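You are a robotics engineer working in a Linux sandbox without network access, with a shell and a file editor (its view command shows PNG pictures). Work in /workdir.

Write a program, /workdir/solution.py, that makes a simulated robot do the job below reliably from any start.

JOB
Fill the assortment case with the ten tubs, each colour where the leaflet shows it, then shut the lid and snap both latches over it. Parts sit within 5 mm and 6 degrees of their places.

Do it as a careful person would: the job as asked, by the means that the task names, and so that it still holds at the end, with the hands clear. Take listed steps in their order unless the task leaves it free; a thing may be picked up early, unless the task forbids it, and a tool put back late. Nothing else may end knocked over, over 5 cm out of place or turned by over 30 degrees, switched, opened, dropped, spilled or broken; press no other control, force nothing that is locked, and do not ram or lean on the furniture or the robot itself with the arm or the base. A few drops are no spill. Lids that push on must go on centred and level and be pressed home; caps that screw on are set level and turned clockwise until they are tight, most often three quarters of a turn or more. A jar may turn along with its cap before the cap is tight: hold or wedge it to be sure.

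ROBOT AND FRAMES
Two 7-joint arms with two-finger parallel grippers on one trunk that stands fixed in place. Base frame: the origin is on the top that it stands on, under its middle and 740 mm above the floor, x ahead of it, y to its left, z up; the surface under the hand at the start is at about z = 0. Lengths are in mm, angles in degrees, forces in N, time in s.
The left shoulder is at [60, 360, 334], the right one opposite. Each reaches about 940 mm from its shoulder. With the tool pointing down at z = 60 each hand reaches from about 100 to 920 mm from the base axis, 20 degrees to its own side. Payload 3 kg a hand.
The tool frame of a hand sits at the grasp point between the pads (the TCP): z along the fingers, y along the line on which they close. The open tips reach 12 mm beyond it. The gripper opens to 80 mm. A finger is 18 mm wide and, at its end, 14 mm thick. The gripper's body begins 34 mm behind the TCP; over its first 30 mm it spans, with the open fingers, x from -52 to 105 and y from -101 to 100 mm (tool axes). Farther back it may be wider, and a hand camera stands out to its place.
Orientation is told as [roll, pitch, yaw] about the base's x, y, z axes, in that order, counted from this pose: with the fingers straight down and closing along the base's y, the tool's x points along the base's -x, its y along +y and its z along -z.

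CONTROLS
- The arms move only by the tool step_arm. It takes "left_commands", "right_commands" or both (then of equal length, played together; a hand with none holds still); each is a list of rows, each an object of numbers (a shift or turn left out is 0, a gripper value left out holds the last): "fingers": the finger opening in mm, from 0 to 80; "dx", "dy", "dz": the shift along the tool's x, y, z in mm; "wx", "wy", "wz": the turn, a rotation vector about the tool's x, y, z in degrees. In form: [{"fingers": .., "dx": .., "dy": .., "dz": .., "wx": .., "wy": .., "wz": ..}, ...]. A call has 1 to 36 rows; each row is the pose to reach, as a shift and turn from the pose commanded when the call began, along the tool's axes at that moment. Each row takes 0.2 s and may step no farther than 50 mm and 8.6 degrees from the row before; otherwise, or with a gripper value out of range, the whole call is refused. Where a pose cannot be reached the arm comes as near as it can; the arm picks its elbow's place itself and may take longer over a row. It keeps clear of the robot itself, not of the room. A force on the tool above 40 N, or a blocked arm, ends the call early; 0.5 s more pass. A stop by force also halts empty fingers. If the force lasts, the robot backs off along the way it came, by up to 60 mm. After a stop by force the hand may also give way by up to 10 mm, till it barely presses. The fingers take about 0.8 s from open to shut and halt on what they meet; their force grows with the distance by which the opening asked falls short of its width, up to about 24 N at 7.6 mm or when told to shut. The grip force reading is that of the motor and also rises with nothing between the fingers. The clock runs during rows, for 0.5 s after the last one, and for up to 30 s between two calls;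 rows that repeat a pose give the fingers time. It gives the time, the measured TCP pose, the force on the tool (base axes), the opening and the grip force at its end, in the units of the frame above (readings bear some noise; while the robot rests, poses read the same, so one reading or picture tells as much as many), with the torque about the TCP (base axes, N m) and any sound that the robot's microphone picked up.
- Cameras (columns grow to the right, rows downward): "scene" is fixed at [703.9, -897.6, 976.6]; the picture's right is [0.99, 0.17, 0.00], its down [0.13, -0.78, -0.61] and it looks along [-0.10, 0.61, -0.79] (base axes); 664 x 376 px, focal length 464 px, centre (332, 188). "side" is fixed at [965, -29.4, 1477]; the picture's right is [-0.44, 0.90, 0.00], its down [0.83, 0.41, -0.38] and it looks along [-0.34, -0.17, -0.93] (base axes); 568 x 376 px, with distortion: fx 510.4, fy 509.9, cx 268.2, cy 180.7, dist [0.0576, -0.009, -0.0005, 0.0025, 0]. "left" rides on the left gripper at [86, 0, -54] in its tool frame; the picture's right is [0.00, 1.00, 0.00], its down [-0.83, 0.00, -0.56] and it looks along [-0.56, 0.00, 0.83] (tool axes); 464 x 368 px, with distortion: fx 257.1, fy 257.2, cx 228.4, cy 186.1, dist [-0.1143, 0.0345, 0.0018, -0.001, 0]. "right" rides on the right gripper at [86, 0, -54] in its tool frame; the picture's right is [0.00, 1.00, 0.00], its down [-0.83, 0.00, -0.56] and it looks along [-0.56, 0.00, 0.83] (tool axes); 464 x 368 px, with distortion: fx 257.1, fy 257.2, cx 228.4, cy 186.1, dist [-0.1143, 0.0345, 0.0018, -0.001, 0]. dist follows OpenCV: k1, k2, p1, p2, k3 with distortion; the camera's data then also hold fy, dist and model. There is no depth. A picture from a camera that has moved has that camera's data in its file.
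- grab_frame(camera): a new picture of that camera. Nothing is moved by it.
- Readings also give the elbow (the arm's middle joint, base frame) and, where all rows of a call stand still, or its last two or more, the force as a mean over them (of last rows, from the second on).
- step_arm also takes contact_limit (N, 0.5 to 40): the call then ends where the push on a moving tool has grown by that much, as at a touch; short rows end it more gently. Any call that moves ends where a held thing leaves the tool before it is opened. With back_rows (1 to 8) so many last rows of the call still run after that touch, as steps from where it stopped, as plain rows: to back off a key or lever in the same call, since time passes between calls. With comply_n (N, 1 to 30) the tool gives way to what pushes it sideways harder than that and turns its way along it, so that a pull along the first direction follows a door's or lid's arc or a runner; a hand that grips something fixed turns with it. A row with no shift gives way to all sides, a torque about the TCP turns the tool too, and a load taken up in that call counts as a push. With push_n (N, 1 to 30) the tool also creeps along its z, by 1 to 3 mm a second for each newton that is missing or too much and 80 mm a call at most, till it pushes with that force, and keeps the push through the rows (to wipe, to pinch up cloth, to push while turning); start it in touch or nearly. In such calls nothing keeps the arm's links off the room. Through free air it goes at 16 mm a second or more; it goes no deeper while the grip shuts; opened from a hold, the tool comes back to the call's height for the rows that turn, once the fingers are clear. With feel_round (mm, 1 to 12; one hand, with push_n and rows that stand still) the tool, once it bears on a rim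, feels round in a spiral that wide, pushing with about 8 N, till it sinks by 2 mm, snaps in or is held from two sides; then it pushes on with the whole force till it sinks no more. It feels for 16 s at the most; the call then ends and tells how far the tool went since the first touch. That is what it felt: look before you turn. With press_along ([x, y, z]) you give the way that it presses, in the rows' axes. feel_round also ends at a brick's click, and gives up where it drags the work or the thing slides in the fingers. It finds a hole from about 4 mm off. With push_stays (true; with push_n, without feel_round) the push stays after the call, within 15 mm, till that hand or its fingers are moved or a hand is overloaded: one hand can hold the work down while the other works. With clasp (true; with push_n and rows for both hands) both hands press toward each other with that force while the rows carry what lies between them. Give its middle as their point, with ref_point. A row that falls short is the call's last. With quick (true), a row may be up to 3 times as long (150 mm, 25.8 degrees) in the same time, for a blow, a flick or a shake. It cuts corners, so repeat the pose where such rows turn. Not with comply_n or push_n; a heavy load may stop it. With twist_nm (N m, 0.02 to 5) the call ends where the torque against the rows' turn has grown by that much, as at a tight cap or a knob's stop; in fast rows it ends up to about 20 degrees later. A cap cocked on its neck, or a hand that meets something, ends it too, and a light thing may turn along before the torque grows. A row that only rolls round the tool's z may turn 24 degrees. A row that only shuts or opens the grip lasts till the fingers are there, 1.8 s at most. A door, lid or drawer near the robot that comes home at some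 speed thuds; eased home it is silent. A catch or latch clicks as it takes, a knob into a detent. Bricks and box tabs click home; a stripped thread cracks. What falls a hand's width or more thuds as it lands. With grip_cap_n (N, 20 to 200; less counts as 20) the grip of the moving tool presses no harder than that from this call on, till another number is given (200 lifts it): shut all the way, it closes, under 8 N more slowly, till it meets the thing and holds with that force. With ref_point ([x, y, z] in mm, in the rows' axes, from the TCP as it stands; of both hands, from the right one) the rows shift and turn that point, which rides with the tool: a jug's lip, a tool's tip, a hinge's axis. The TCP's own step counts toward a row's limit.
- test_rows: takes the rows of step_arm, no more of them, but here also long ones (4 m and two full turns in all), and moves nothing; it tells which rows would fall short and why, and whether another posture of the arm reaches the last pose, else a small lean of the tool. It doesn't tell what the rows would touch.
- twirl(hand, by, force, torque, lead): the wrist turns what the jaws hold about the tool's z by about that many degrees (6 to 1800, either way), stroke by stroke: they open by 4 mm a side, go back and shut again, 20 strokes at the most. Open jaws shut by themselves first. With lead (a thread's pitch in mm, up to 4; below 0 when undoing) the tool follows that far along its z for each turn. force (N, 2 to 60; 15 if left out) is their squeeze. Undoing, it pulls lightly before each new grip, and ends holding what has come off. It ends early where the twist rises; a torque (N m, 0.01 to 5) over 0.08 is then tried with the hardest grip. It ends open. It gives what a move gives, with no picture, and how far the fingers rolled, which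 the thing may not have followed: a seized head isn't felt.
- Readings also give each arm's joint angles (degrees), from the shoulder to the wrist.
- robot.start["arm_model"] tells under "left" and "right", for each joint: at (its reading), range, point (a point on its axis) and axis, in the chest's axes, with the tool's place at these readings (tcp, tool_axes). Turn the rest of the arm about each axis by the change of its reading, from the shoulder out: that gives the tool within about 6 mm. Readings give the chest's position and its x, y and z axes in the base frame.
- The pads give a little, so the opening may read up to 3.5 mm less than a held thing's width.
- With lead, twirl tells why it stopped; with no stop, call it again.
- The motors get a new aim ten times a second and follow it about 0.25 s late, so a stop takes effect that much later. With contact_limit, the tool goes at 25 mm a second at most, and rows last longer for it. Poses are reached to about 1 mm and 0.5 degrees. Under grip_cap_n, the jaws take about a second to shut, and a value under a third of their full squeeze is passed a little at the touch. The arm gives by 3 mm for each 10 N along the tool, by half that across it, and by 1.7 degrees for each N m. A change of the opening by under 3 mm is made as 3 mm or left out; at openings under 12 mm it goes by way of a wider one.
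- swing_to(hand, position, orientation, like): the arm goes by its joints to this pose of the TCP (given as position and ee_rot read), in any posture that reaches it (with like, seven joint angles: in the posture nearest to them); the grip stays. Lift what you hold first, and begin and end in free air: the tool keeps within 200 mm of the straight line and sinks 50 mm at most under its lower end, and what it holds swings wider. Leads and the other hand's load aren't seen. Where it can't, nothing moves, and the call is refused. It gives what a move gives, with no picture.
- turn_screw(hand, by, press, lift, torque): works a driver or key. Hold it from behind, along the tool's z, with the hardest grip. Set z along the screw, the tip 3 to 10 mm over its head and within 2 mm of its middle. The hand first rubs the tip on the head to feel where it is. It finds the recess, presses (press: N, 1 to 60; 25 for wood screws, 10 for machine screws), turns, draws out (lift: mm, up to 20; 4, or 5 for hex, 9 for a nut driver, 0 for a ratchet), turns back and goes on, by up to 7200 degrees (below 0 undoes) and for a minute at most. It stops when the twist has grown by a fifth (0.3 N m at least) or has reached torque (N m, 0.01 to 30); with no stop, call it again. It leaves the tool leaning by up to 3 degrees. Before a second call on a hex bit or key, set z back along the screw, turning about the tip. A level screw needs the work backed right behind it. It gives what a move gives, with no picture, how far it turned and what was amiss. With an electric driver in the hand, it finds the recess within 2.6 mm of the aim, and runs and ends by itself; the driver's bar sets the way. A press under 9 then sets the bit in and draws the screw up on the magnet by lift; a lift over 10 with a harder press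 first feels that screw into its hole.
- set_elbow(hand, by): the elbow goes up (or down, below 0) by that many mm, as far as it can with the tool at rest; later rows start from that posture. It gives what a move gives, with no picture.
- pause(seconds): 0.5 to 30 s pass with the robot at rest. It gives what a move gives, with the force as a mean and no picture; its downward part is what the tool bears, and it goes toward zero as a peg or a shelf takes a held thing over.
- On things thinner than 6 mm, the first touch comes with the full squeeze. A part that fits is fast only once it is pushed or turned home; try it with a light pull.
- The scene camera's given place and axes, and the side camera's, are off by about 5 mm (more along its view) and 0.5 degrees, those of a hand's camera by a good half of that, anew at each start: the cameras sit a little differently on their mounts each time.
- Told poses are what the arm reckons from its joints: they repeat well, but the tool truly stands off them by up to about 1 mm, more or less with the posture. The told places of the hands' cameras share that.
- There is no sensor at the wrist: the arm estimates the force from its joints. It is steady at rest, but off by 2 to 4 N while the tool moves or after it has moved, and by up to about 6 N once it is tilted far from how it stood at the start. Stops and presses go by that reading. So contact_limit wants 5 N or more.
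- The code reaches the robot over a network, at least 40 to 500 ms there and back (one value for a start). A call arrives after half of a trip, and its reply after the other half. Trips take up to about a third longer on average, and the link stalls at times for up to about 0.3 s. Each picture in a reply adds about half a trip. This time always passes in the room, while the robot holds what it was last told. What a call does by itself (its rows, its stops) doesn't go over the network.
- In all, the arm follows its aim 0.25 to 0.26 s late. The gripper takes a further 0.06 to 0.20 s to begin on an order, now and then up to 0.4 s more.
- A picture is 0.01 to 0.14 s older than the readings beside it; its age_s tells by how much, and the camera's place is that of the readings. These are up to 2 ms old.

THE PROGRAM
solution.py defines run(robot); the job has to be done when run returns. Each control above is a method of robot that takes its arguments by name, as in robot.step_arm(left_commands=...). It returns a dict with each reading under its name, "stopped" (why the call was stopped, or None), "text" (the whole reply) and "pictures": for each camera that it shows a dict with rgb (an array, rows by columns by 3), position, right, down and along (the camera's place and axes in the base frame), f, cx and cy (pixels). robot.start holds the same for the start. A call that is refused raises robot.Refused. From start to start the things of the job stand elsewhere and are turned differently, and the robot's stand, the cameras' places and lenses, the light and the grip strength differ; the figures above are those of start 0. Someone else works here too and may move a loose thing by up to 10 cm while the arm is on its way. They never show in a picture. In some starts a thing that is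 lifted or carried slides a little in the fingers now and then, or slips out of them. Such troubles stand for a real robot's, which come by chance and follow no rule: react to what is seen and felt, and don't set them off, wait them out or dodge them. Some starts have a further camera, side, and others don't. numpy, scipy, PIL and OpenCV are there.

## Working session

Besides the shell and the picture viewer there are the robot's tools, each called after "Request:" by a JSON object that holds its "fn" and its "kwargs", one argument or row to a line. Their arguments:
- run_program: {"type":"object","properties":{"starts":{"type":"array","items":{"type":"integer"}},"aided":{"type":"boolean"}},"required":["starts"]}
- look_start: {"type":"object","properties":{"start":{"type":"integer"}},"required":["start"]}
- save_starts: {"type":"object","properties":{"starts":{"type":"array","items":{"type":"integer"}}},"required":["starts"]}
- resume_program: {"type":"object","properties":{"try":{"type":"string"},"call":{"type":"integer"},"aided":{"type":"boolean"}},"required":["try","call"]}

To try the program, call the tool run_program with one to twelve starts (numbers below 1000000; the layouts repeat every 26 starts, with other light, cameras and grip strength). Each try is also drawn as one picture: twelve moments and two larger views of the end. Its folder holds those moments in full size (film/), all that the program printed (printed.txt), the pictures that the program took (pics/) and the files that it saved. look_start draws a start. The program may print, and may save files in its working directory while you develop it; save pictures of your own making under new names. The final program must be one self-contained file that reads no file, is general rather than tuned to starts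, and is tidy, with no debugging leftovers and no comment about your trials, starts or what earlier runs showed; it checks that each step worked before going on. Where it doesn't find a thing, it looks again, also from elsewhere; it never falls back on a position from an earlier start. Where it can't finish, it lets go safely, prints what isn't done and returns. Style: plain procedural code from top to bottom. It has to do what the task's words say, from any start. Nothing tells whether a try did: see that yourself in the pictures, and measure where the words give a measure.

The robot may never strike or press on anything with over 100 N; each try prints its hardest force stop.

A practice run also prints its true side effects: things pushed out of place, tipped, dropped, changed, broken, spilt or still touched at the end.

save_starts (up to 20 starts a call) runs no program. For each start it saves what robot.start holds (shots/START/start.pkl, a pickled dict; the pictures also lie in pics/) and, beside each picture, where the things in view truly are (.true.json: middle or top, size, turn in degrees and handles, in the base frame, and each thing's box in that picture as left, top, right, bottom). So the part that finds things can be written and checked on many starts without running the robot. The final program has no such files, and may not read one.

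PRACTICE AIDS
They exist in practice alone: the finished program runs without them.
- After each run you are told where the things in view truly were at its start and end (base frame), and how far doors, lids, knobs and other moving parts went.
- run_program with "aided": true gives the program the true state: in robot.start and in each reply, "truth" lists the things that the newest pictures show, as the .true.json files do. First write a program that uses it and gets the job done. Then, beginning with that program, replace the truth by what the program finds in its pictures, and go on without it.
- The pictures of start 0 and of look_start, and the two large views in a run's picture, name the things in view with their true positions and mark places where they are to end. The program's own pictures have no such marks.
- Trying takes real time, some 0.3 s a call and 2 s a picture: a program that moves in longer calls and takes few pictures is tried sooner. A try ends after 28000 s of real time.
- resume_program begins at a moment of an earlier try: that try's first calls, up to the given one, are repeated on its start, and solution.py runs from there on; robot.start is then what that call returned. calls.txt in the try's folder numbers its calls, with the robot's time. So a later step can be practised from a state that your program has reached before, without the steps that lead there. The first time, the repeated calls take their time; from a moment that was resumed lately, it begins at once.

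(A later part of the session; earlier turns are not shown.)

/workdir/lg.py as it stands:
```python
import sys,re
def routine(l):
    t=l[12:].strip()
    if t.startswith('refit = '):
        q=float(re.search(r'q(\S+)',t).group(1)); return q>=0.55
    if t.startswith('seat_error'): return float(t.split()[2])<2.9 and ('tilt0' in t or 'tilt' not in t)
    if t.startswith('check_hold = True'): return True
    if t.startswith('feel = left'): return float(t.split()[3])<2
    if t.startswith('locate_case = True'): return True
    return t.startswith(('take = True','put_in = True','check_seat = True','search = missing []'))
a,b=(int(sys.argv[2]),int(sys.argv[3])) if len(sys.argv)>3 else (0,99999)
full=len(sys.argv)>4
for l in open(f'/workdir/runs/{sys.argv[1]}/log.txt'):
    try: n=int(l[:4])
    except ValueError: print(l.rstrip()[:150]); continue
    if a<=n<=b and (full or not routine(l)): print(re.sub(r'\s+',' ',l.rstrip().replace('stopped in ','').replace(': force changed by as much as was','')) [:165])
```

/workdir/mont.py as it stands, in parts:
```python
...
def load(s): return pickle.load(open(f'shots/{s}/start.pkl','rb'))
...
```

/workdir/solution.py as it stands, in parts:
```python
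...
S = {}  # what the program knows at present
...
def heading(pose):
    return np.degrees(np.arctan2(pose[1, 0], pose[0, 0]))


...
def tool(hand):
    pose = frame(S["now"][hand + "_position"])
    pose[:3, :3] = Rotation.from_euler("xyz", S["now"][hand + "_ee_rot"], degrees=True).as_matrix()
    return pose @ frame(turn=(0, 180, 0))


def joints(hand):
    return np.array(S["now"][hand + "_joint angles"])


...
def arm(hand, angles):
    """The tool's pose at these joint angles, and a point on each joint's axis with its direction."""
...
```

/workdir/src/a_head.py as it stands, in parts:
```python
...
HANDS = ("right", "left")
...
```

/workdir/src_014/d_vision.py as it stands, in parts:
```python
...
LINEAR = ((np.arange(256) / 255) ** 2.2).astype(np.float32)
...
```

```bash
cd /workdir && cat > cs.py <<'E'
from rl import *
np.set_printoptions(precision=2)
rows=[]
for d in sorted(glob.glob('shots/1???')):
    for h in HANDS:
        im=cv2.imread(d+f'/pics/000_{h}.png')[...,::-1]; L=LINEAR[im]
        g=np.median(np.vstack([L[325:345,20:45].reshape(-1,3),L[325:345,410:435].reshape(-1,3)]),0)
        gr=im[...,1].astype(np.float32); noise=np.median(abs(gr-cv2.GaussianBlur(gr,(0,0),1.5)))
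        sm=cv2.GaussianBlur(gr,(0,0),0.7); lap=np.percentile(abs(cv2.Laplacian(sm,cv2.CV_32F))[230:,60:400],99.5)/np.percentile(abs(cv2.Sobel(sm,cv2.CV_32F,1,0))[230:,60:400],99.5)
        rows.append((int(d[6:]),h[0],g[0]/g[1],g[2]/g[1],g[1],(im.max(2)>=253).mean(),noise,lap))
a=np.array([r[2:] for r in rows])
print(np.percentile(a,[0,10,50,90,100],axis=0))
for j,name in enumerate(('r/g','b/g','bright','sat','noise','sharp')):
    o=np.argsort(a[:,j]); print(name,[(rows[i][0],rows[i][1],round(float(a[i,j]),2)) for i in list(o[:2])+list(o[-2:])])
E
python3 cs.py; for s in 48 49 50 51 53 54 55 56 57 58 60; do echo "== $s"; python3 lg.py 025_start$s | grep -v -e move_tub -e "sweep (530" -e pinch_latch -e snap_latch -e "survey = " -e "all_seated = True" -e "shut_lid = True" | cut -c1-130 | head -22; done
```

```text
[[0.93 0.79 0.11 0.   0.62 0.08]
 [0.99 0.82 0.16 0.   0.75 0.1 ]
 [1.1  0.95 0.3  0.01 1.02 0.12]
 [1.22 1.06 0.75 0.08 1.48 0.15]
 [1.32 1.17 1.   0.1  1.75 0.15]]
r/g [(1012, 'l', 0.93), (1016, 'l', 0.95), (1003, 'l', 1.29), (1000, 'r', 1.32)]
b/g [(1005, 'r', 0.79), (1005, 'l', 0.8), (1012, 'l', 1.15), (1012, 'r', 1.17)]
bright [(1014, 'r', 0.11), (1015, 'r', 0.12), (1011, 'l', 0.97), (1019, 'l', 1.0)]
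sat [(1001, 'l', 0.0), (1002, 'r', 0.0), (1002, 'l', 0.1), (1007, 'l', 0.1)]
noise [(1019, 'l', 0.62), (1016, 'r', 0.66), (1006, 'r', 1.67), (1014, 'l', 1.75)]
sharp [(1008, 'l', 0.08), (1019, 'l', 0.09), (1017, 'r', 0.15), (1004, 'l', 0.15)]
== 48
 71 110s put_in = False
 71 110s set_down
 76 118s find_held = m510 slid[ 1.9 0.2 -2.9] 4deg
 77 118s STOP row 19 (right hand): force changed by as much as
 77 123s feel = left 12.1 F[ 0.1 1.4 -2.1] low1
 79 126s search_near [369.4 29.3 123. ]
 92 146s search_near = missing [] orange [369.3 29.6 21.5] tilt0 err[ 0.3 -0.4 -0.5] tilt0
 146 234s seat_error = 3.1 white q0.97 top[-0.5 1.9 2.4] true[-0.2 3.8 2. ] z30 tilt5
 149 240s STOP row 9 (right hand): force changed by as much as
 149 242s feel = left 3.7 F[-2.1 1.2 2.2]
 152 247s press_home = True
 212 334s find_held = m210 slid[-0.2 -0. -0.9] 0deg
 227 351s search_near [ 653.7 -457.5 21.1]
 237 365s search_near = missing [] green [ 653.7 -458.1 18.9] tilt86 err[ 0.7 -0.1 -0.1] tilt87
 245 379s set_down
 247 379s STOP row 4 (right hand): the held thing left the tool; the commanded
 247 379s heard thud right w0.0 g27.2 F[0.0, 1.5, -0.2]
 247 381s travel = FAILED right [ 640. -690. 97.5] at [ 677.4 -481.7 128.4] [-151.1 -48.1 129.9 95.7 40.1 69.3 -177.4]
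 247 381s search_near [ 677.4 -481.7 128.4]
 256 394s search_near = missing [] green [ 664.7 -461.9 19. ] tilt87 err[ 0.7 -0.9 0. ] tilt87
 264 407s set_down
 268 412s swing right [-28.6 8.7 4.8 113.8 -68.2 41.6 -81.7] -> [-28.9 8.9 5.1 113.6 -68.3 41.6 -81.7]
== 49
 62 93s put_in = False
 62 93s set_down
 67 100s STOP row 18 (right hand): force changed by as much as
 67 104s feel = left 12.3 F[-0.9 1. -2.4] low0
 69 108s search_near [669.4 119.9 126.1]
 71 108s SHORT right 6.1 [-10.9 -9.3 -29.9 124.4 -5.4 63.8 -38.3] clock: 113.8 left_position: [429.9, 629.2, 350.0] left_ee_rot: [
 71 114s travel = FAILED right [ 430. -700. 350.] at [ 434.3 -700.8 354.2] [-10.9 -9.3 -29.9 124.4 -5.4 63.8 -38.3]
 80 125s search_near = missing [] orange [671.5 118.9 21.4] tilt1 err[-0.5 -0.1 -0.6] tilt0
 122 193s case_has_moved = True
 138 214s seat_error = 3.4 white q0.94 top[-0.5 3.3 -0.3] true[-1.4 2.6 -0. ] z28 tilt0
 141 220s STOP row 8 (right hand): force changed by as much as
 141 222s feel = left 7.7 F[0.1 1.2 1.8]
 144 227s press_home = True
 156 246s take = False w56.1
 156 246s search_near [ 475.9 -383.8 33.8]
 165 255s search_near = missing [] red [ 471.8 -473.8 34.2] tilt1 err[-0.2 0.2 0.2] tilt0
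 225 340s find_held = m207 slid[ 0.2 0.2 -0.4] 1deg
 281 408s search_near [ 452.4 -592.3 26.4]
 290 421s search_near = missing [] blue [ 452.7 -591.7 27. ] tilt22 err[-0.3 0.3 -0. ] tilt23
 337 505s find_held = m218 slid[ 0.6 0.2 -1.2] 2deg
 353 528s find_held = m215 slid[-0. -0.2 -2.2] 1deg
 360 535s find_held = m230 slid[ 0.4 -0.2 -0.2] 1deg
== 50
 80 131s seat_error = 2.9 orange q0.77 top[ 1.5 1.1 -2.3] true[ 2.1 0.1 -0. ] z28 tilt0
 83 134s STOP row 7 (right hand): force changed by as much as
 83 136s feel = left 8.5 F[ 0. -0.6 0.1]
 86 142s press_home = True
 274 435s take = False w56.4
 274 435s search_near [ 508.9 -599.2 34.3]
 283 449s search_near = missing [] blue [ 440.7 -549.4 34.2] tilt0 err[-0.3 0.6 0.2] tilt0
 337 533s seat_error = 3.1 green q0.84 top[-1.6 1.1 2.4] true[-2.5 0.5 -0. ] z28 tilt0
 345 555s heard thud right w47.6 g0.0 F[-0.1, -0.3, 1.4]
 348 563s STOP row 8 (right hand): force changed by as much as
 348 566s feel = left 7.0 F[ 0.5 -2.2 1.7]
 349 567s lid_height = 54.5
 358 583s SHORT right 8.6 [ 35.3 14.4 -28.9 151.9 21.1 20.8 -103.7] clock: 585.2 left_position: [430.0, 629.7, 350.3] left_ee_rot:
 359 585s SHORT right 9.2 [ 38.9 2.5 -36. 154.9 4.2 25.7 -91.6] clock: 587.8 left_position: [430.1, 629.5, 350.3] left_ee_rot: [0.
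 367 602s SHORT right 8.5 [ 31.9 14. -25.9 151.8 18.7 20.5 -102. ] clock: 603.9 left_position: [429.9, 629.7, 350.3] left_ee_rot: 
 368 604s SHORT right 8.4 [ 34.6 2.3 -31.9 154.8 3.5 25.8 -91.1] clock: 606.4 left_position: [430.1, 629.5, 350.3] left_ee_rot: [0
 376 620s SHORT right 8.4 [ 28.1 13.6 -22.5 152. 16.3 20.1 -100.3] clock: 622.5 left_position: [429.9, 629.7, 350.3] left_ee_rot: 
 377 622s SHORT right 8.3 [ 30.7 2.2 -28.1 154.8 2.4 25.9 -90.3] clock: 625.0 left_position: [430.1, 629.5, 350.3] left_ee_rot: [0
 385 639s SHORT right 8.2 [ 38.6 15. -31.6 151.5 23.3 21.6 -105.4] clock: 641.4 left_position: [430.0, 629.7, 350.3] left_ee_rot: 
 386 641s SHORT right 9.0 [ 43.8 2.7 -40.8 154.9 4. 25.7 -91.3] clock: 643.9 left_position: [430.1, 629.5, 350.3] left_ee_rot: [0.
 394 658s SHORT right 8.2 [ 35. 14.5 -28.6 151.6 21.3 21.2 -103.9] clock: 659.7 left_position: [429.9, 629.7, 350.3] left_ee_rot: 
 395 660s SHORT right 8.6 [ 39.4 2.5 -36.5 154.9 3.6 25.6 -91. ] clock: 662.2 left_position: [430.1, 629.5, 350.3] left_ee_rot: [0
== 51
 194 306s find_held = m316 slid[ 2.6 0.5 -2.4] 4deg
 323 510s STOP row 8 (right hand): force changed by as much as
 323 512s feel = left 7.2 F[2.8 0.8 1.8]
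 324 513s lid_height = 54.7
 334 530s SHORT right 8.8 [-110.7 -31. 129.4 137.9 48.1 35.4 -106.8] clock: 532.4 left_position: [428.3, 629.5, 350.4] left_ee_rot
 335 532s SHORT right 9.2 [ -99.5 -23.4 116.8 141.5 38.7 36.4 -100.2] clock: 535.0 left_position: [428.5, 629.3, 350.3] left_ee_ro
 343 550s SHORT right 8.5 [-31.1 24.8 39.4 139.8 -32. 28.9 -50.4] clock: 551.6 left_position: [428.3, 629.5, 350.4] left_ee_rot: [
 344 552s SHORT right 9.4 [-37.9 15.1 48.4 143. -21.4 31.3 -57.4] clock: 554.2 left_position: [428.4, 629.4, 350.3] left_ee_rot: [
 352 569s SHORT right 8.8 [-25.5 22.8 34.3 140.3 -27.3 27.4 -54. ] clock: 571.0 left_position: [428.3, 629.4, 350.4] left_ee_rot: 
 353 571s SHORT right 9.2 [-31.4 13.3 42.3 143. -16.5 31.1 -61.4] clock: 573.5 left_position: [428.4, 629.4, 350.3] left_ee_rot: [
 361 588s SHORT right 8.5 [-19.9 21.6 29.4 140.5 -21.9 26.5 -57.7] clock: 590.2 left_position: [428.3, 629.4, 350.4] left_ee_rot: 
 362 590s SHORT right 10.0 [-24.7 12.2 36. 143.4 -12.5 30. -64.2] clock: 592.7 left_position: [428.4, 629.4, 350.3] left_ee_rot: [
 370 607s SHORT right 8.7 [-13.7 20.3 24. 141. -17.4 25.5 -60.7] clock: 609.4 left_position: [428.3, 629.4, 350.4] left_ee_rot: [0
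 371 609s SHORT right 9.2 [-16.8 11. 28.6 143.5 -9.9 29.7 -65.8] clock: 612.0 left_position: [428.4, 629.4, 350.3] left_ee_rot: [0
 379 626s SHORT right 8.8 [ -7.9 19.5 18.8 141.2 -12.6 24.6 -64.1] clock: 628.6 left_position: [428.3, 629.5, 350.4] left_ee_rot: 
 380 629s SHORT right 10.0 [ -9.6 10.5 21.9 143.4 -7.3 29.6 -67.5] clock: 631.2 left_position: [428.4, 629.4, 350.3] left_ee_rot: 
 388 646s SHORT right 9.2 [ 11.6 26. 16.1 129. -11. 29.5 -50.2] clock: 647.9 left_position: [428.3, 629.4, 350.4] left_ee_rot: [0.
 389 648s SHORT right 9.9 [ 10. 18.4 18.3 131.1 -8.2 33.7 -51.8] clock: 650.4 left_position: [428.4, 629.4, 350.3] left_ee_rot: [0
 397 665s SHORT right 8.8 [ 19.7 25.4 8.5 128.9 -3.4 29.4 -55.4] clock: 667.1 left_position: [428.3, 629.4, 350.4] left_ee_rot: [0
 398 667s SHORT right 9.9 [ 19.2 17.9 9.5 130.9 -2.5 33.8 -55.5] clock: 669.7 left_position: [428.4, 629.4, 350.3] left_ee_rot: [0
 406 684s SHORT right 8.9 [ 26.5 25.1 2.2 129.1 2.8 29.2 -59.9] clock: 686.3 left_position: [428.3, 629.4, 350.4] left_ee_rot: [0.
 407 686s SHORT right 9.3 [ 27.2 17.5 1.7 131.1 1.4 33.7 -58.1] clock: 688.9 left_position: [428.4, 629.3, 350.3] left_ee_rot: [0.
== 53
 104 155s seat_error = 5.9 white q0.97 top[1.7 5. 2.6] true[1.3 7.6 2. ] z30 tilt5
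 107 161s STOP row 8 (right hand): force changed by as much as
 107 163s feel = left 5.6 F[2.3 0.5 0.1]
 110 169s press_home = False
 137 203s seat_error = 2.9 red q0.74 top[0.8 2.3 1.6] true[-0.2 1.5 -0. ] z28 tilt0
 140 209s STOP row 9 (right hand): force changed by as much as
 140 211s feel = left 4.8 F[2.1 3. 1.6]
 143 216s press_home = True
 272 396s find_held = m263 slid[ 1.8 0.4 -3.1] 2deg
 325 474s seat_error = 3.4 green q0.83 top[-1.3 0.9 3. ] true[-0.9 0.9 -0. ] z28 tilt0
 336 502s STOP row 8 (right hand): force changed by as much as
 336 504s feel = left 7.1 F[1.5 1.9 0.2]
 337 505s lid_height = 54.6
 346 521s SHORT right 8.6 [-112.3 -28.3 127.1 143.2 49.3 33.1 -105.7] clock: 522.9 left_position: [430.8, 630.0, 350.9] left_ee_ro
 347 523s SHORT right 10.2 [-98.9 -19.5 111.9 147.1 36.8 33.4 -96.8] clock: 525.4 left_position: [430.9, 629.8, 350.9] left_ee_rot
 355 539s SHORT right 8.8 [-39.9 21.8 41.6 145.3 -32.4 25.9 -48. ] clock: 541.2 left_position: [430.8, 629.9, 350.9] left_ee_rot: 
 356 541s SHORT right 8.5 [-50.3 10.6 55.2 148.8 -16.3 28.7 -59.1] clock: 543.7 left_position: [430.9, 629.9, 350.9] left_ee_rot: 
 364 558s SHORT right 8.7 [-33.7 19.9 36.3 145.8 -26.2 24.5 -52.2] clock: 559.6 left_position: [430.8, 629.9, 350.9] left_ee_rot: 
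 365 560s SHORT right 9.2 [-40.6 8.7 46.4 149.1 -11.7 27.9 -62.1] clock: 562.0 left_position: [430.9, 629.9, 350.9] left_ee_rot: [
 373 576s SHORT right 8.5 [-27. 18.2 30.5 146.4 -21. 23.2 -56. ] clock: 577.6 left_position: [430.8, 629.9, 350.9] left_ee_rot: [0
 374 578s SHORT right 9.0 [-31.7 7.5 37.9 149.3 -8.4 27.4 -64.3] clock: 580.1 left_position: [430.9, 629.9, 350.9] left_ee_rot: [0
 382 594s SHORT right 8.6 [-31.5 19.4 34.5 145.8 -24.6 24.2 -53.2] clock: 595.6 left_position: [430.8, 629.9, 350.9] left_ee_rot: 
== 54
 107 171s STOP row 8 (right hand): the held thing left the tool; the commanded
 107 173s take = False w16.3
 107 173s search_near [569.1 51. 35. ]
 118 190s search_near = missing [] red [569.1 48.8 33.3] tilt1 err[ 0.1 -0.2 -0.7] tilt0
 242 394s find_held = m356 slid[1.7 0.5 0. ] 6deg
 242 394s put_in = False
 242 394s set_down
 248 399s STOP row 19 (right hand): force changed by as much as
 248 404s feel = left 12.4 F[ 0. 1.9 -0.3] low0
 250 407s search_near [369.5 -30.1 122.8]
 259 418s search_near = missing [] red [370.4 -31. 23. ] tilt1 err[0.4 0. 1. ] tilt0
 374 619s seat_error = 3.0 green q0.83 top[-1.2 -1.3 2.4] true[ 0.1 -0.3 -0. ] z28 tilt0
 377 625s STOP row 8 (right hand): force changed by as much as
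 377 627s feel = left 4.0 F[-0.2 0.5 0.3]
 380 632s press_home = True
 392 642s seat_error = 3.1 red q0.78 top[0.9 0.4 2.1] true[-0. -0.6 -0. ] z28 tilt0
 403 667s STOP row 8 (right hand): force changed by as much as
 403 670s feel = left 7.1 F[0.4 0.5 0.5]
 404 671s lid_height = 54.6
 413 686s SHORT right 9.0 [ 136.2 -51. -116.6 127. -69.6 52.5 61.8] clock: 687.5 left_position: [429.9, 628.7, 351.5] left_ee_rot:
 414 688s SHORT right 9.4 [ 129.6 -47.4 -108.6 129. -63.3 54.8 57.3] clock: 689.9 left_position: [430.0, 628.6, 351.4] left_ee_rot
 422 703s SHORT right 9.0 [ 135.3 -52.8 -115.3 126.7 -71.3 54.4 62.3] clock: 705.0 left_position: [429.9, 628.7, 351.5] left_ee_ro
== 55
 198 357s find_held = m297 slid[ 2.6 -0.3 -2.8] 3deg
 211 373s search_near [ 624.2 -420.4 29.1]
 220 385s search_near = missing [] red [ 624.3 -419.5 30. ] tilt20 err[0.3 0.5 0. ] tilt19
 252 440s find_held = m297 slid[ 2.5 0.2 -3.4] 4deg
 267 460s travel = FAILED right [390.5 -21.6 120.5] at [ 546.9 -176.3 250.7] [-83.6 -53.8 92.4 113.5 38.7 83.1 -62.2]
 267 460s take = False w79.7
 278 491s take = False w55.7
 283 500s STOP row 9 (left hand): force changed by as much as w
 283 503s feel = left 17.3 F[0.1 0.2 0.2]
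 285 507s take = False w55.7
 285 507s search_near [472.6 -21.9 29.9]
 298 532s search_near = missing [] blue [489.2 33.7 34.8] tilt1 err[-0.8 -0.3 0.8] tilt0
 310 557s find_held = m301 slid[ 0.9 -0.1 -6.9] 12deg
 310 557s put_in = False
 310 557s set_down
 314 560s STOP row 13 (right hand): force changed by as much as
 314 564s feel = left 34.4 F[1.4 0.9 2.2] low22
 319 568s STOP row 15 (right hand): the arm was blocked (upper arm on something
 319 573s feel = left 44.9 F[-0.6 1.7 -0.9] low32
 324 578s STOP row 16 (right hand): force changed by as much as
 324 582s feel = left 22.3 F[1.2 0.1 1.9] low10
 326 586s search_near [370.5 0.3 124. ]
== 56
 77 118s search_near [ 650.6 -454.3 18.7]
 86 134s search_near = missing [] red [ 650.9 -454.1 18.6] tilt87 err[-0.1 0.9 -0.4] tilt87
 94 150s set_down
 98 158s STOP row 19 (right hand): force changed by as much as
 98 162s feel = left 10.0 F[ 0.2 1.8 -1.4] low-2
 100 166s search_near [669.8 -90.8 110.7]
 109 176s search_near = missing [] red [668.7 -87.4 22.1] tilt0 err[-0.3 0.6 0.1] tilt0
 140 229s STOP row 4 (right hand): the held thing left the tool; the commanded
 140 229s heard thud right w4.3 g0.0 F[0.4, 0.1, -1.4]
 140 231s put_in = False
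 140 231s search_near [ 583.6 -495.2 137.5]
 149 242s search_near = missing [] yellow [ 573.5 -568.6 30.6] tilt19 err[-0.5 1.4 0.6] tilt19
 161 269s STOP row 4 (left hand): the held thing left the tool; the commanded p
 161 270s take = False w0.0
 161 270s search_near [543.3 184.3 33.9]
 170 283s search_near = missing [] yellow [543.5 182.6 34.2] tilt1 err[0.5 0.6 0.2] tilt0
 279 443s STOP row 5 (left hand): the held thing left the tool; the commanded p
 279 445s take = False w0.3
 279 445s search_near [555. 113.6 34.5]
 288 457s search_near = missing [] red [557.1 112.6 34. ] tilt0 err[ 0.1 -0.4 0. ] tilt0
 402 611s seat_error = 3.0 green q0.85 top[-2. 0.2 2.2] true[-1.1 -0.9 -0. ] z28 tilt0
 413 639s STOP row 8 (right hand): force changed by as much as
== 57
 104 153s seat_error = 2.7 white q0.95 top[-0.5 1.2 1.8] true[-0.4 4.5 2. ] z30 tilt5
 197 299s swing right [-132.8 77.1 120.3 160.5 -49.5 50.4 -193.9] -> [-131.8 78.7 119.9 160.3 -51.2 51.9 -192.4]
 198 304s VETO right hand would fall short: row 2, 3, 4, 5, 6, 7, 8, 9 (row 2: the arm would meet the robot's body; short by 8.0 m
 199 304s VETO right hand would fall short: row 3, 4, 5, 6, 7, 8, 9, 10 (row 3: the arm would meet the robot's body; short by 60.0
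 200 304s VETO right hand would fall short: row 4, 6, 7, 8, 9, 10, 11, 12, 13, 14, 15, 16, 17, 18, 22 (row 4: the arm would meet t
 201 304s VETO right hand would fall short: row 4, 6, 7, 8, 9, 10, 11, 12, 13, 14, 15, 16, 17, 22 (row 4: the arm would meet the r
 202 304s VETO right hand would fall short: row 3, 4, 5, 6, 7, 8, 9 (row 3: the arm would meet the robot's body; short by 56.0 mm 
 203 304s VETO right hand would fall short: row 3, 4, 5, 6, 7, 8, 9 (row 3: the arm would meet the robot's body; short by 41.0 mm 
 204 304s VETO right hand would fall short: row 4, 5, 6, 7, 8, 9, 10 (row 4: the arm would meet the robot's body; short by 42.0 mm
 204 304s travel = FAILED right [ 437.6 -381.1 129.6] at [ 437.4 -380.6 360.5] [-131.8 78.7 119.9 160.3 -51.2 51.9 -192.4]
 204 304s take = False w79.8
 207 315s swing right [ 148.5 34.6 -153.7 146. 24.8 61.1 -60.9] -> [ 143.1 36.1 -149.1 145.6 28.2 62.7 -63.6]
 219 340s swing right [ 163. 40.8 -137.9 142.5 16.9 72.6 95.4] -> [ 149.9 49.9 -128.7 141.4 27.5 77. 85.3]
 297 461s swing right [ -2.5 33.8 -4.7 66.7 22.1 119.7 25.7] -> [ -3. 34.2 -4.2 66.2 22.1 119.8 26. ]
 305 476s find_held = m294 slid[2.3 0.7 0.1] 8deg
 345 536s STOP row 8 (right hand): force changed by as much as
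 345 538s feel = left 6.8 F[-0.4 0.4 1.7]
 346 540s lid_height = 54.2
 355 554s SHORT right 8.8 [ 25.3 28.8 0.7 122.7 -8.1 30.1 27.3] clock: 556.5 left_position: [430.7, 629.8, 349.9] left_ee_rot: [0.
 356 556s SHORT right 9.8 [ 23.5 22.1 2.5 123.9 -6. 35.4 24.6] clock: 558.9 left_position: [430.8, 629.7, 349.8] left_ee_rot: [0.1
 364 572s SHORT right 8.9 [ 15.3 29.2 10.3 122.5 -16.8 30.9 33.5] clock: 574.3 left_position: [430.7, 629.8, 349.9] left_ee_rot: [
 365 574s SHORT right 9.3 [ 12.2 22.6 13.5 124. -12.5 35.4 29. ] clock: 576.7 left_position: [430.8, 629.7, 349.8] left_ee_rot: [0
== 58
 152 246s search_near [563.6 220.6 30.6]
 164 265s search_near = missing [] yellow [563.1 220.9 31. ] tilt24 err[-0.9 -0.1 1. ] tilt23
 251 422s take = False w55.5
 251 422s search_near [471.6 28.2 33.5]
 264 444s search_near = missing [] blue [495.3 113.8 34.6] tilt0 err[-0.7 -0.2 0.6] tilt0
 323 547s find_held = m316 slid[ 2.1 0.5 -3.3] 1deg
 354 602s heard thud right w47.8 g0.0 F[-1.4, 0.9, 2.5]
 357 610s STOP row 9 (right hand): force changed by as much as
 357 612s feel = left 7.0 F[-2. -0.1 4.2]
 358 614s lid_height = 54.5
 367 630s SHORT right 8.6 [-112.4 -31.8 130.6 135.9 46.8 35.9 -109.6] clock: 632.5 left_position: [429.8, 630.0, 350.5] left_ee_ro
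 368 632s SHORT right 8.9 [-103.2 -23.7 120.1 139.2 36.7 37. -102.6] clock: 635.1 left_position: [430.0, 629.8, 350.5] left_ee_rot
 376 650s SHORT right 8.7 [-111.8 -32. 130.3 135.9 47. 35.7 -109.5] clock: 652.3 left_position: [429.9, 629.9, 350.5] left_ee_rot:
 377 652s SHORT right 9.8 [-101.9 -24.8 119. 139.2 38.5 37.2 -103.7] clock: 654.9 left_position: [430.0, 629.9, 350.5] left_ee_rot
 385 670s SHORT right 8.7 [-111.2 -32.4 129.6 136. 47.9 36. -110.2] clock: 671.8 left_position: [429.8, 630.0, 350.5] left_ee_rot:
 386 672s SHORT right 9.5 [-101.3 -25.3 118.3 139.1 39.3 37.8 -104.2] clock: 674.5 left_position: [430.0, 629.8, 350.5] left_ee_ro
 394 689s SHORT right 8.5 [-110.8 -32.9 129.1 135.7 48.5 36.9 -110.5] clock: 691.4 left_position: [429.8, 629.9, 350.5] left_ee_ro
 395 691s SHORT right 9.6 [-100.8 -26. 117.9 138.8 40. 38.4 -104.7] clock: 694.0 left_position: [430.0, 629.9, 350.5] left_ee_rot:
 403 708s SHORT right 8.4 [-110.5 -33.2 128.8 135.6 48.8 37.1 -110.7] clock: 710.7 left_position: [429.8, 629.9, 350.5] left_ee_ro
 404 711s SHORT right 9.2 [-100.5 -26.2 117.5 138.8 40.4 38.7 -105. ] clock: 713.3 left_position: [429.9, 629.9, 350.5] left_ee_ro
 412 728s SHORT right 8.5 [-109.2 -34. 127.7 135.6 49.9 37.5 -111.4] clock: 730.0 left_position: [429.8, 630.0, 350.5] left_ee_rot
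 413 730s SHORT right 8.9 [-100.2 -26.1 117.3 139. 40.8 38.3 -105.4] clock: 732.6 left_position: [430.0, 629.9, 350.5] left_ee_rot
== 60
 74 124s find_held = m509 slid[ 1.3 -0.2 -4.3] 3deg
 74 124s put_in = False
 74 124s set_down
 78 128s STOP row 19 (right hand): force changed by as much as
 78 133s feel = left 11.5 F[ 1.2 -0.2 -2. ] low-1
 80 137s search_near [370.2 29.4 120. ]
 93 157s search_near = missing [] orange [370.9 30. 21.6] tilt0 err[-0.1 1. -0.4] tilt0
 105 186s put_in = False
 105 186s set_down
 109 188s STOP row 19 (right hand): force changed by as much as
 109 194s feel = left 11.7 F[ 0.1 -0.9 -2.7] low-0
 111 197s search_near [371.2 30. 125.3]
 123 216s search_near = missing [] orange [371.2 31.1 21.8] tilt0 err[ 0.2 0.1 -0.2] tilt0
 279 482s case_has_moved = True
 360 614s search_near [ 594.1 -340.3 16. ]
 369 625s search_near = missing [] green [ 595.2 -339.5 18.3] tilt87 err[-0.8 0.5 -0.7] tilt87
 377 641s find_held = m201 slid[ 2.2 0.2 -0.6] 1deg
 377 641s set_down
 380 644s find_held = m218 slid[ 0. -0.1 -0. ] 0deg
 381 644s STOP row 19 (right hand): force changed by as much as
 381 649s feel = left 13.6 F[ 0.3 -1. -2.4] low2
 383 653s search_near [ 669.9 -600.5 116. ]
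```

```bash
cd /workdir && for s in 48 49 50 51 52 53 54 55 56 57 58 60; do grep -E "seat_error = [^ ]+ white" runs/025_start$s/log.txt | head -3 | awk -v s=$s '{$2="";print s, $0}' | cut -c1-110; done; python3 lg.py 025_start55 255 330 full | cut -c1-170 | grep -v -e refit -e locate_case; grep -n "upper arm" -r runs/025_start55/*.txt | cut -c1-400 | head
```

```text
48 146  seat_error = 3.1 white q0.97 top[-0.5 1.9 2.4] true[-0.2 3.8 2. ] z30 tilt5
48 156  seat_error = 0.8 white q0.95 top[-0. -0.3 0.3] true[ 0.8 -0. 0. ] z28 tilt0
48 488  seat_error = 0.7 white q0.97 top[ 0. -0.2 0.4] true[ 0.4 0.3 -0. ] z28 tilt0
49 138  seat_error = 3.4 white q0.94 top[-0.5 3.3 -0.3] true[-1.4 2.6 -0. ] z28 tilt0
49 148  seat_error = 0.5 white q0.92 top[ 0.3 -0.3 0.3] true[ 0.1 -1.6 -0. ] z28 tilt0
49 376  seat_error = 0.9 white q0.99 top[ 0.3 -0.7 -0.4] true[ 0.1 -1.8 -0. ] z28 tilt0
50 114  seat_error = 2.6 white q0.96 top[0.2 2.5 0.3] true[-1. 2. 0.] z28 tilt0
50 337  seat_error = 1.2 white q0.98 top[-0.8 -0.1 0.5] true[-2. -0. -0.] z28 tilt0
51 118  seat_error = 2.1 white q0.88 top[-0. 2.1 0.1] true[ 0.2 2.5 -0. ] z28 tilt0
51 312  seat_error = 0.9 white q0.97 top[-0.5 -0.3 0.1] true[-0. -0.3 -0. ] z28 tilt0
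52 224  seat_error = 0.9 white q0.90 top[-0.2 0.5 -0.6] true[-0.7 -0.1 0. ] z28 tilt0
53 104  seat_error = 5.9 white q0.97 top[1.7 5. 2.6] true[1.3 7.6 2. ] z30 tilt5
53 114  seat_error = 0.7 white q0.94 top[0.4 0. 0.6] true[ 0.6 0.8 -0. ] z28 tilt0
53 325  seat_error = 0.9 white q0.97 top[ 0.3 -0.4 0.7] true[-0.1 0.9 -0. ] z28 tilt0
54 100  seat_error = 0.9 white q0.99 top[0.2 0.9 0. ] true[0.5 0.7 0. ] z28 tilt0
54 392  seat_error = 1.1 white q0.99 top[0.4 0.6 0.4] true[ 0.3 0.1 -0. ] z28 tilt0
55 104  seat_error = 1.9 white q0.95 top[-1.1 1.6 0.2] true[-1. 1.7 -0. ] z28 tilt0
55 413  seat_error = 1.1 white q0.98 top[0.4 0.7 0.4] true[ 0.6 0.5 -0. ] z28 tilt0
56 201  seat_error = 0.8 white q0.98 top[ 0.6 0.4 -0.4] true[-0.2 0.3 -0. ] z28 tilt0
56 402  seat_error = 1.2 white q0.98 top[ 0.3 0.1 -0.1] true[ 0.1 0.1 -0. ] z28 tilt0
57 104  seat_error = 2.7 white q0.95 top[-0.5 1.2 1.8] true[-0.4 4.5 2. ] z30 tilt5
57 334  seat_error = 1.3 white q0.98 top[-0.4 -0.2 -0.2] true[-0.9 1.2 -0. ] z28 tilt0
58 105  seat_error = 0.9 white q0.95 top[ 0.3 -0.4 -0.8] true[ 0.4 -1.1 -0. ] z28 tilt0
58 346  seat_error = 1.2 white q0.98 top[-0.3 -0.7 0.7] true[ 0. -1. -0.] z28 tilt0
60 171  seat_error = 0.6 white q0.94 top[-0.2 -0.1 -0.2] true[-1.1 0.3 -0. ] z28 tilt0
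60 451  seat_error = 1.0 white q0.94 top[-0.2 -1. -0.2] true[-0.8 -0.6 -0. ] z28 tilt0
 259 449s check_hold = True w39.7 est[ 2.5 0.2 13.7] true[ 2.3 -0.1 14.1]
 261 454s feel = left 0.4 F[0.9 1.7 0.8] low30
 263 457s put_in = True
 267 460s seat_error = 2.1 blue q0.86 top[ 1.1 -0.5 1.1] true[ 1. 1.2 -0. ] z28 tilt0
 267 460s check_seat = True
 267 460s move_tub blue [471.5 -21.8 33.2] tilt1 err[-0.5 0.2 -0.8] tilt0 right cost24 w40 at[ 0. 10. 17.] -> [-20.5 28. ]
 267 460s travel = FAILED right [390.5 -21.6 120.5] at [ 546.9 -176.3 250.7] [-83.6 -53.8 92.4 113.5 38.7 83.1 -62.2]
 267 460s take = False w79.7
 267 460s move_tub blue [471.5 -21.8 33.2] tilt1 err[-0.5 0.2 -0.8] tilt0 left cost31 w40 at[ 0. 10. 17.] -> [-20.5 28. ]
 278 491s take = False w55.7
 278 491s move_tub blue [472.6 -21.9 29.9] tilt1 err[ 0.6 0.1 -4.1] tilt0 left cost32 w40 at[ 0. 16. 17.] -> [-20.5 28. ]
 283 500s STOP row 9 (left hand): force changed by as much as w
 283 503s feel = left 17.3 F[0.1 0.2 0.2]
 285 507s take = False w55.7
 285 507s search_near [472.6 -21.9 29.9]
 298 532s search_near = missing [] blue [489.2 33.7 34.8] tilt1 err[-0.8 -0.3 0.8] tilt0
 298 532s move_tub blue [489.2 33.7 34.8] tilt1 err[-0.8 -0.3 0.8] tilt0 right cost16 w40 at[ 0. 0. 17.] -> [-20.5 28. ]
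 307 553s feel = left 0.5 F[-0.1 2.5 2.8]
 309 557s take = True w39.7
 310 557s find_held = m301 slid[ 0.9 -0.1 -6.9] 12deg
 310 557s check_hold = True w39.7 est[11.3 -0.1 6.5] true[11.5 -1. 12.2]
 310 557s put_in = False
 310 557s set_down
 313 560s check_hold = True w39.7 est[11.4 -0.2 6.5] true[11.6 -0.5 12.5]
 314 560s STOP row 13 (right hand): force changed by as much as
 314 564s feel = left 34.4 F[1.4 0.9 2.2] low22
 318 568s check_hold = True w39.7 est[11.3 -0.1 6.6] true[11.2 -0.8 12.7]
 319 568s STOP row 15 (right hand): the arm was blocked (upper arm on something
 319 573s feel = left 44.9 F[-0.6 1.7 -0.9] low32
 323 578s check_hold = True w39.7 est[11.4 -0.3 6.5] true[11.4 -0.4 12.9]
 324 578s STOP row 16 (right hand): force changed by as much as
 324 582s feel = left 22.3 F[1.2 0.1 1.9] low10
 326 586s search_near [370.5 0.3 124. ]
runs/025_start55/log.txt:127: 319   568s    STOP stopped in row 15 (right hand): the arm was blocked (upper arm on something
```

```bash
cd /workdir && ls runs/025_start55 runs/025_start55/film | head -30; sed -n 310,326p runs/025_start55/calls.txt | cut -c1-220; python3 - <<'E'
from rl import *
import json
st=pickle.load(open('shots/1000/start.pkl','rb'))
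print(json.dumps(st['arm_model']['right'])[:1200])
E
```

```text
runs/025_start55:
calls.txt
film
film.png
log.txt
pics
printed.txt
solution.py
states.pkl

runs/025_start55/film:
00_0s.png
01_38s.png
02_79s.png
03_117s.png
04_166s.png
05_239s.png
06_332s.png
07_469s.png
08_650s.png
09_766s.png
10_903s.png
11_1029s.png
310 557.7 s grab_frame
311 558.5 s test_rows
312 560.1 s step_arm
313 560.4 s grab_frame
314 564.1 s step_arm
315 565.7 s step_arm
316 566.1 s test_rows
317 568.3 s step_arm
318 568.6 s grab_frame
319 573.2 s step_arm
320 574.6 s step_arm
321 575.0 s test_rows
322 577.8 s step_arm
323 578.1 s grab_frame
324 582.5 s step_arm
325 583.9 s step_arm
326 586.1 s step_arm
{"at": [-16.05, -22.48, -0.43, 138.58, -0.2, 63.91, -16.38], "range": [[-164.0, 164.0], [-99.0, 99.0], [-164.0, 164.0], [6.0, 174.0], [-164.0, 164.0], [-33.0, 179.0], [-209.0, 119.0]], "point": [[60.0, -360.0, 0.0], [60.0, -360.0, 0.0], [-56.1, -326.6, 292.0], [17.0, -348.3, 323.6], [382.6, -455.9, 228.7], [382.6, -455.9, 228.7], [467.0, -480.7, 121.7]], "axis": [[0.0, 0.0, 1.0], [0.2765, 0.961, 0.0], [-0.3674, 0.1057, 0.924], [0.2831, 0.9591, 0.0028], [0.8617, -0.253, -0.4399], [0.2816, 0.9595, -0.0003], [-0.0003, -0.0002, -1.0]], "slides": [false, false, false, false, false, false, false], "tcp": [467.0, -480.7, 21.7], "tool_axes": [[-1.0, -0.0004, 0.0003], [-0.0004, 1.0, -0.0002], [-0.0003, -0.0002, -1.0]]}
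```

```bash
cd /workdir && cat mk.py; cat > ex3.py <<'E'
RESUME=[("025_start55",319,318)]
def experiment():
    print(joints("right"), S["now"]["right_elbow"], tool("right")[:3,3], S["leaflet"][:3,3], heading(S["leaflet"]))
    print(arm("right",joints("right"))[1])
E
python3 mk.py ex3.py; tail -22 solution.py
```

```text
"""mk.py TRY STATE_CALL 'code' : dev build that resumes with the state saved at STATE_CALL and runs code"""
import sys,glob
src=''.join(open(f).read() for f in sorted(glob.glob('/workdir/src/*.py')))
body=open(sys.argv[1]).read()
src+=f'''
def _run(robot):
    import glob, os
    start = robot.start
    start["arm_model"] = pickle.load(open("/workdir/shots/0/start.pkl", "rb"))["arm_model"]
    for name, call, state_call in RESUME:
        line = open(f"/workdir/runs/{{name}}/calls.txt").read().splitlines()[call - 1]
        if abs(float(line.split()[1]) - start["clock"]) < 1.2:
            d = pickle.load(open(f"/workdir/runs/{{name}}/states.pkl", "rb"))
            S.update(d["states"][min(n for n in d["states"] if n >= state_call)]["S"], robot=robot, now=dict(start), spots=d["spots"])
            return experiment()
    print("no state", start["clock"])
{body}
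'''
open('/workdir/solution.py','w').write(src)
    try: _run(Proxy(robot))
    except Exception:
        traceback.print_exc(file=D["log"]); print("CRASH", traceback.format_exc()[-300:])
    D["log"].flush()
    pickle.dump(dict(states=D["states"], end=state(), spots=S["spots"]), open("states.pkl", "wb"))

def _run(robot):
    import glob, os
    start = robot.start
    start["arm_model"] = pickle.load(open("/workdir/shots/0/start.pkl", "rb"))["arm_model"]
    for name, call, state_call in RESUME:
        line = open(f"/workdir/runs/{name}/calls.txt").read().splitlines()[call - 1]
        if abs(float(line.split()[1]) - start["clock"]) < 1.2:
            d = pickle.load(open(f"/workdir/runs/{name}/states.pkl", "rb"))
            S.update(d["states"][min(n for n in d["states"] if n >= state_call)]["S"], robot=robot, now=dict(start), spots=d["spots"])
            return experiment()
    print("no state", start["clock"])
RESUME=[("025_start55",319,318)]
def experiment():
    print(joints("right"), S["now"]["right_elbow"], tool("right")[:3,3], S["leaflet"][:3,3], heading(S["leaflet"]))
    print(arm("right",joints("right"))[1])
```

Request:
{"fn": "resume_program", "kwargs": {
  "try": "025_start55",
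  "call": 319
}}

```text
start 55: the program ran to its end; ended at 573 s after 0 calls; force stops 0; side effects: tub blue1 is still touched; assortment leaflet is still touched; picture: runs/027_start55/film.png
truly, at the start (base frame, mm): assortment case middle [520.0, -212.0, 26.0], turned -36.0 degrees; red tub middle [624.0, -420.0, 30.0], turned -83.0 degrees; yellow tub middle [472.0, -641.0, 22.0], turned -116.0 degrees; yellow tub middle [567.0, 150.0, 34.0], turned -75.0 degrees; green tub middle [539.0, -386.0, 34.0], turned -16.0 degrees; white tub middle [465.0, 152.0, 34.0], turned -91.0 degrees; orange tub middle [473.0, -478.0, 34.0], turned -111.0 degrees; blue tub middle [560.0, -661.0, 22.0], turned -175.0 degrees; green tub middle [568.0, -22.0, 34.0], turned 90.0 degrees; blue tub middle [472.0, -22.0, 34.0], turned 90.0 degrees; red tub middle [568.0, 50.0, 34.0], turned 90.0 degrees; case lid middle [570.0, -143.0, 113.0], turned to 108.0 degrees (shut 0.0, open 108.0); right tub board middle [520.0, 50.0, 6.0], turned 90.0 degrees; left tub board middle [516.0, -489.0, 6.0], turned 88.0 degrees; left case latch middle [416.0, -229.0, 35.0], turned to 65.0 degrees (shut 0.0, open 65.0); right case latch middle [537.0, -316.0, 35.0], turned to 65.0 degrees (shut 0.0, open 65.0)
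truly, at the end (base frame, mm): assortment case middle [520.0, -212.0, 26.0], turned -36.0 degrees; red tub middle [622.0, -247.0, 28.0], turned -36.0 degrees; yellow tub middle [490.0, -220.0, 28.0], turned -36.0 degrees; yellow tub middle [456.0, -197.0, 28.0], turned -36.0 degrees; green tub middle [522.0, -245.0, 28.0], turned -35.0 degrees; white tub middle [573.0, -281.0, 28.0], turned -35.0 degrees; orange tub middle [472.0, -139.0, 28.0], turned -36.0 degrees; blue tub middle [590.0, -223.0, 28.0], turned 144.0 degrees; green tub middle [568.0, -22.0, 34.0], turned 90.0 degrees; blue tub middle [439.0, 274.0, 50.0], turned 105.0 degrees; red tub middle [422.0, -171.0, 28.0], turned 144.0 degrees; blue cloth middle [514.0, 482.0, 20.0], its own corners [[509.0, 362.0, 1.0], [471.0, 474.0, 3.0], [592.0, 540.0, 1.0], [570.0, 415.0, 1.0]], 29% lying open; right tub board middle [520.0, 50.0, 6.0], turned 90.0 degrees; assortment leaflet middle [211.0, 46.0, 133.0], turned 86.0 degrees; case lid middle [569.0, -143.0, 113.0], turned to 108.0 degrees (shut 0.0, open 108.0)
truly, parts that move: case lid turns from 0 (shut) to 108 (open) degrees: 108 at the start, 108 to 108 on the way, 108 at the end; left case latch turns from 0 (shut) to 65 (open) degrees: 65 at the start, 65 to 65 on the way, 65 at the end; right case latch turns from 0 (shut) to 65 (open) degrees: 65 at the start, 65 to 65 on the way, 65 at the end
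[  68.1   76.3  -34.5   38.6   48.1   91.6 -150.6] [224.1, -77.9, 343.2] [432.8 275.3  65.8] [307.1  37.4  -0. ] 85.60595530175414
[[  60.2 -360.1  333.9]
 [  60.2 -360.1  333.9]
 [ 174.6  -75.2  408.7]
 [ 224.1  -77.7  342.7]
 [ 456.2  234.1  285.8]
 [ 456.2  234.1  285.8]
 [ 471.3  284.7  157.8]]
```

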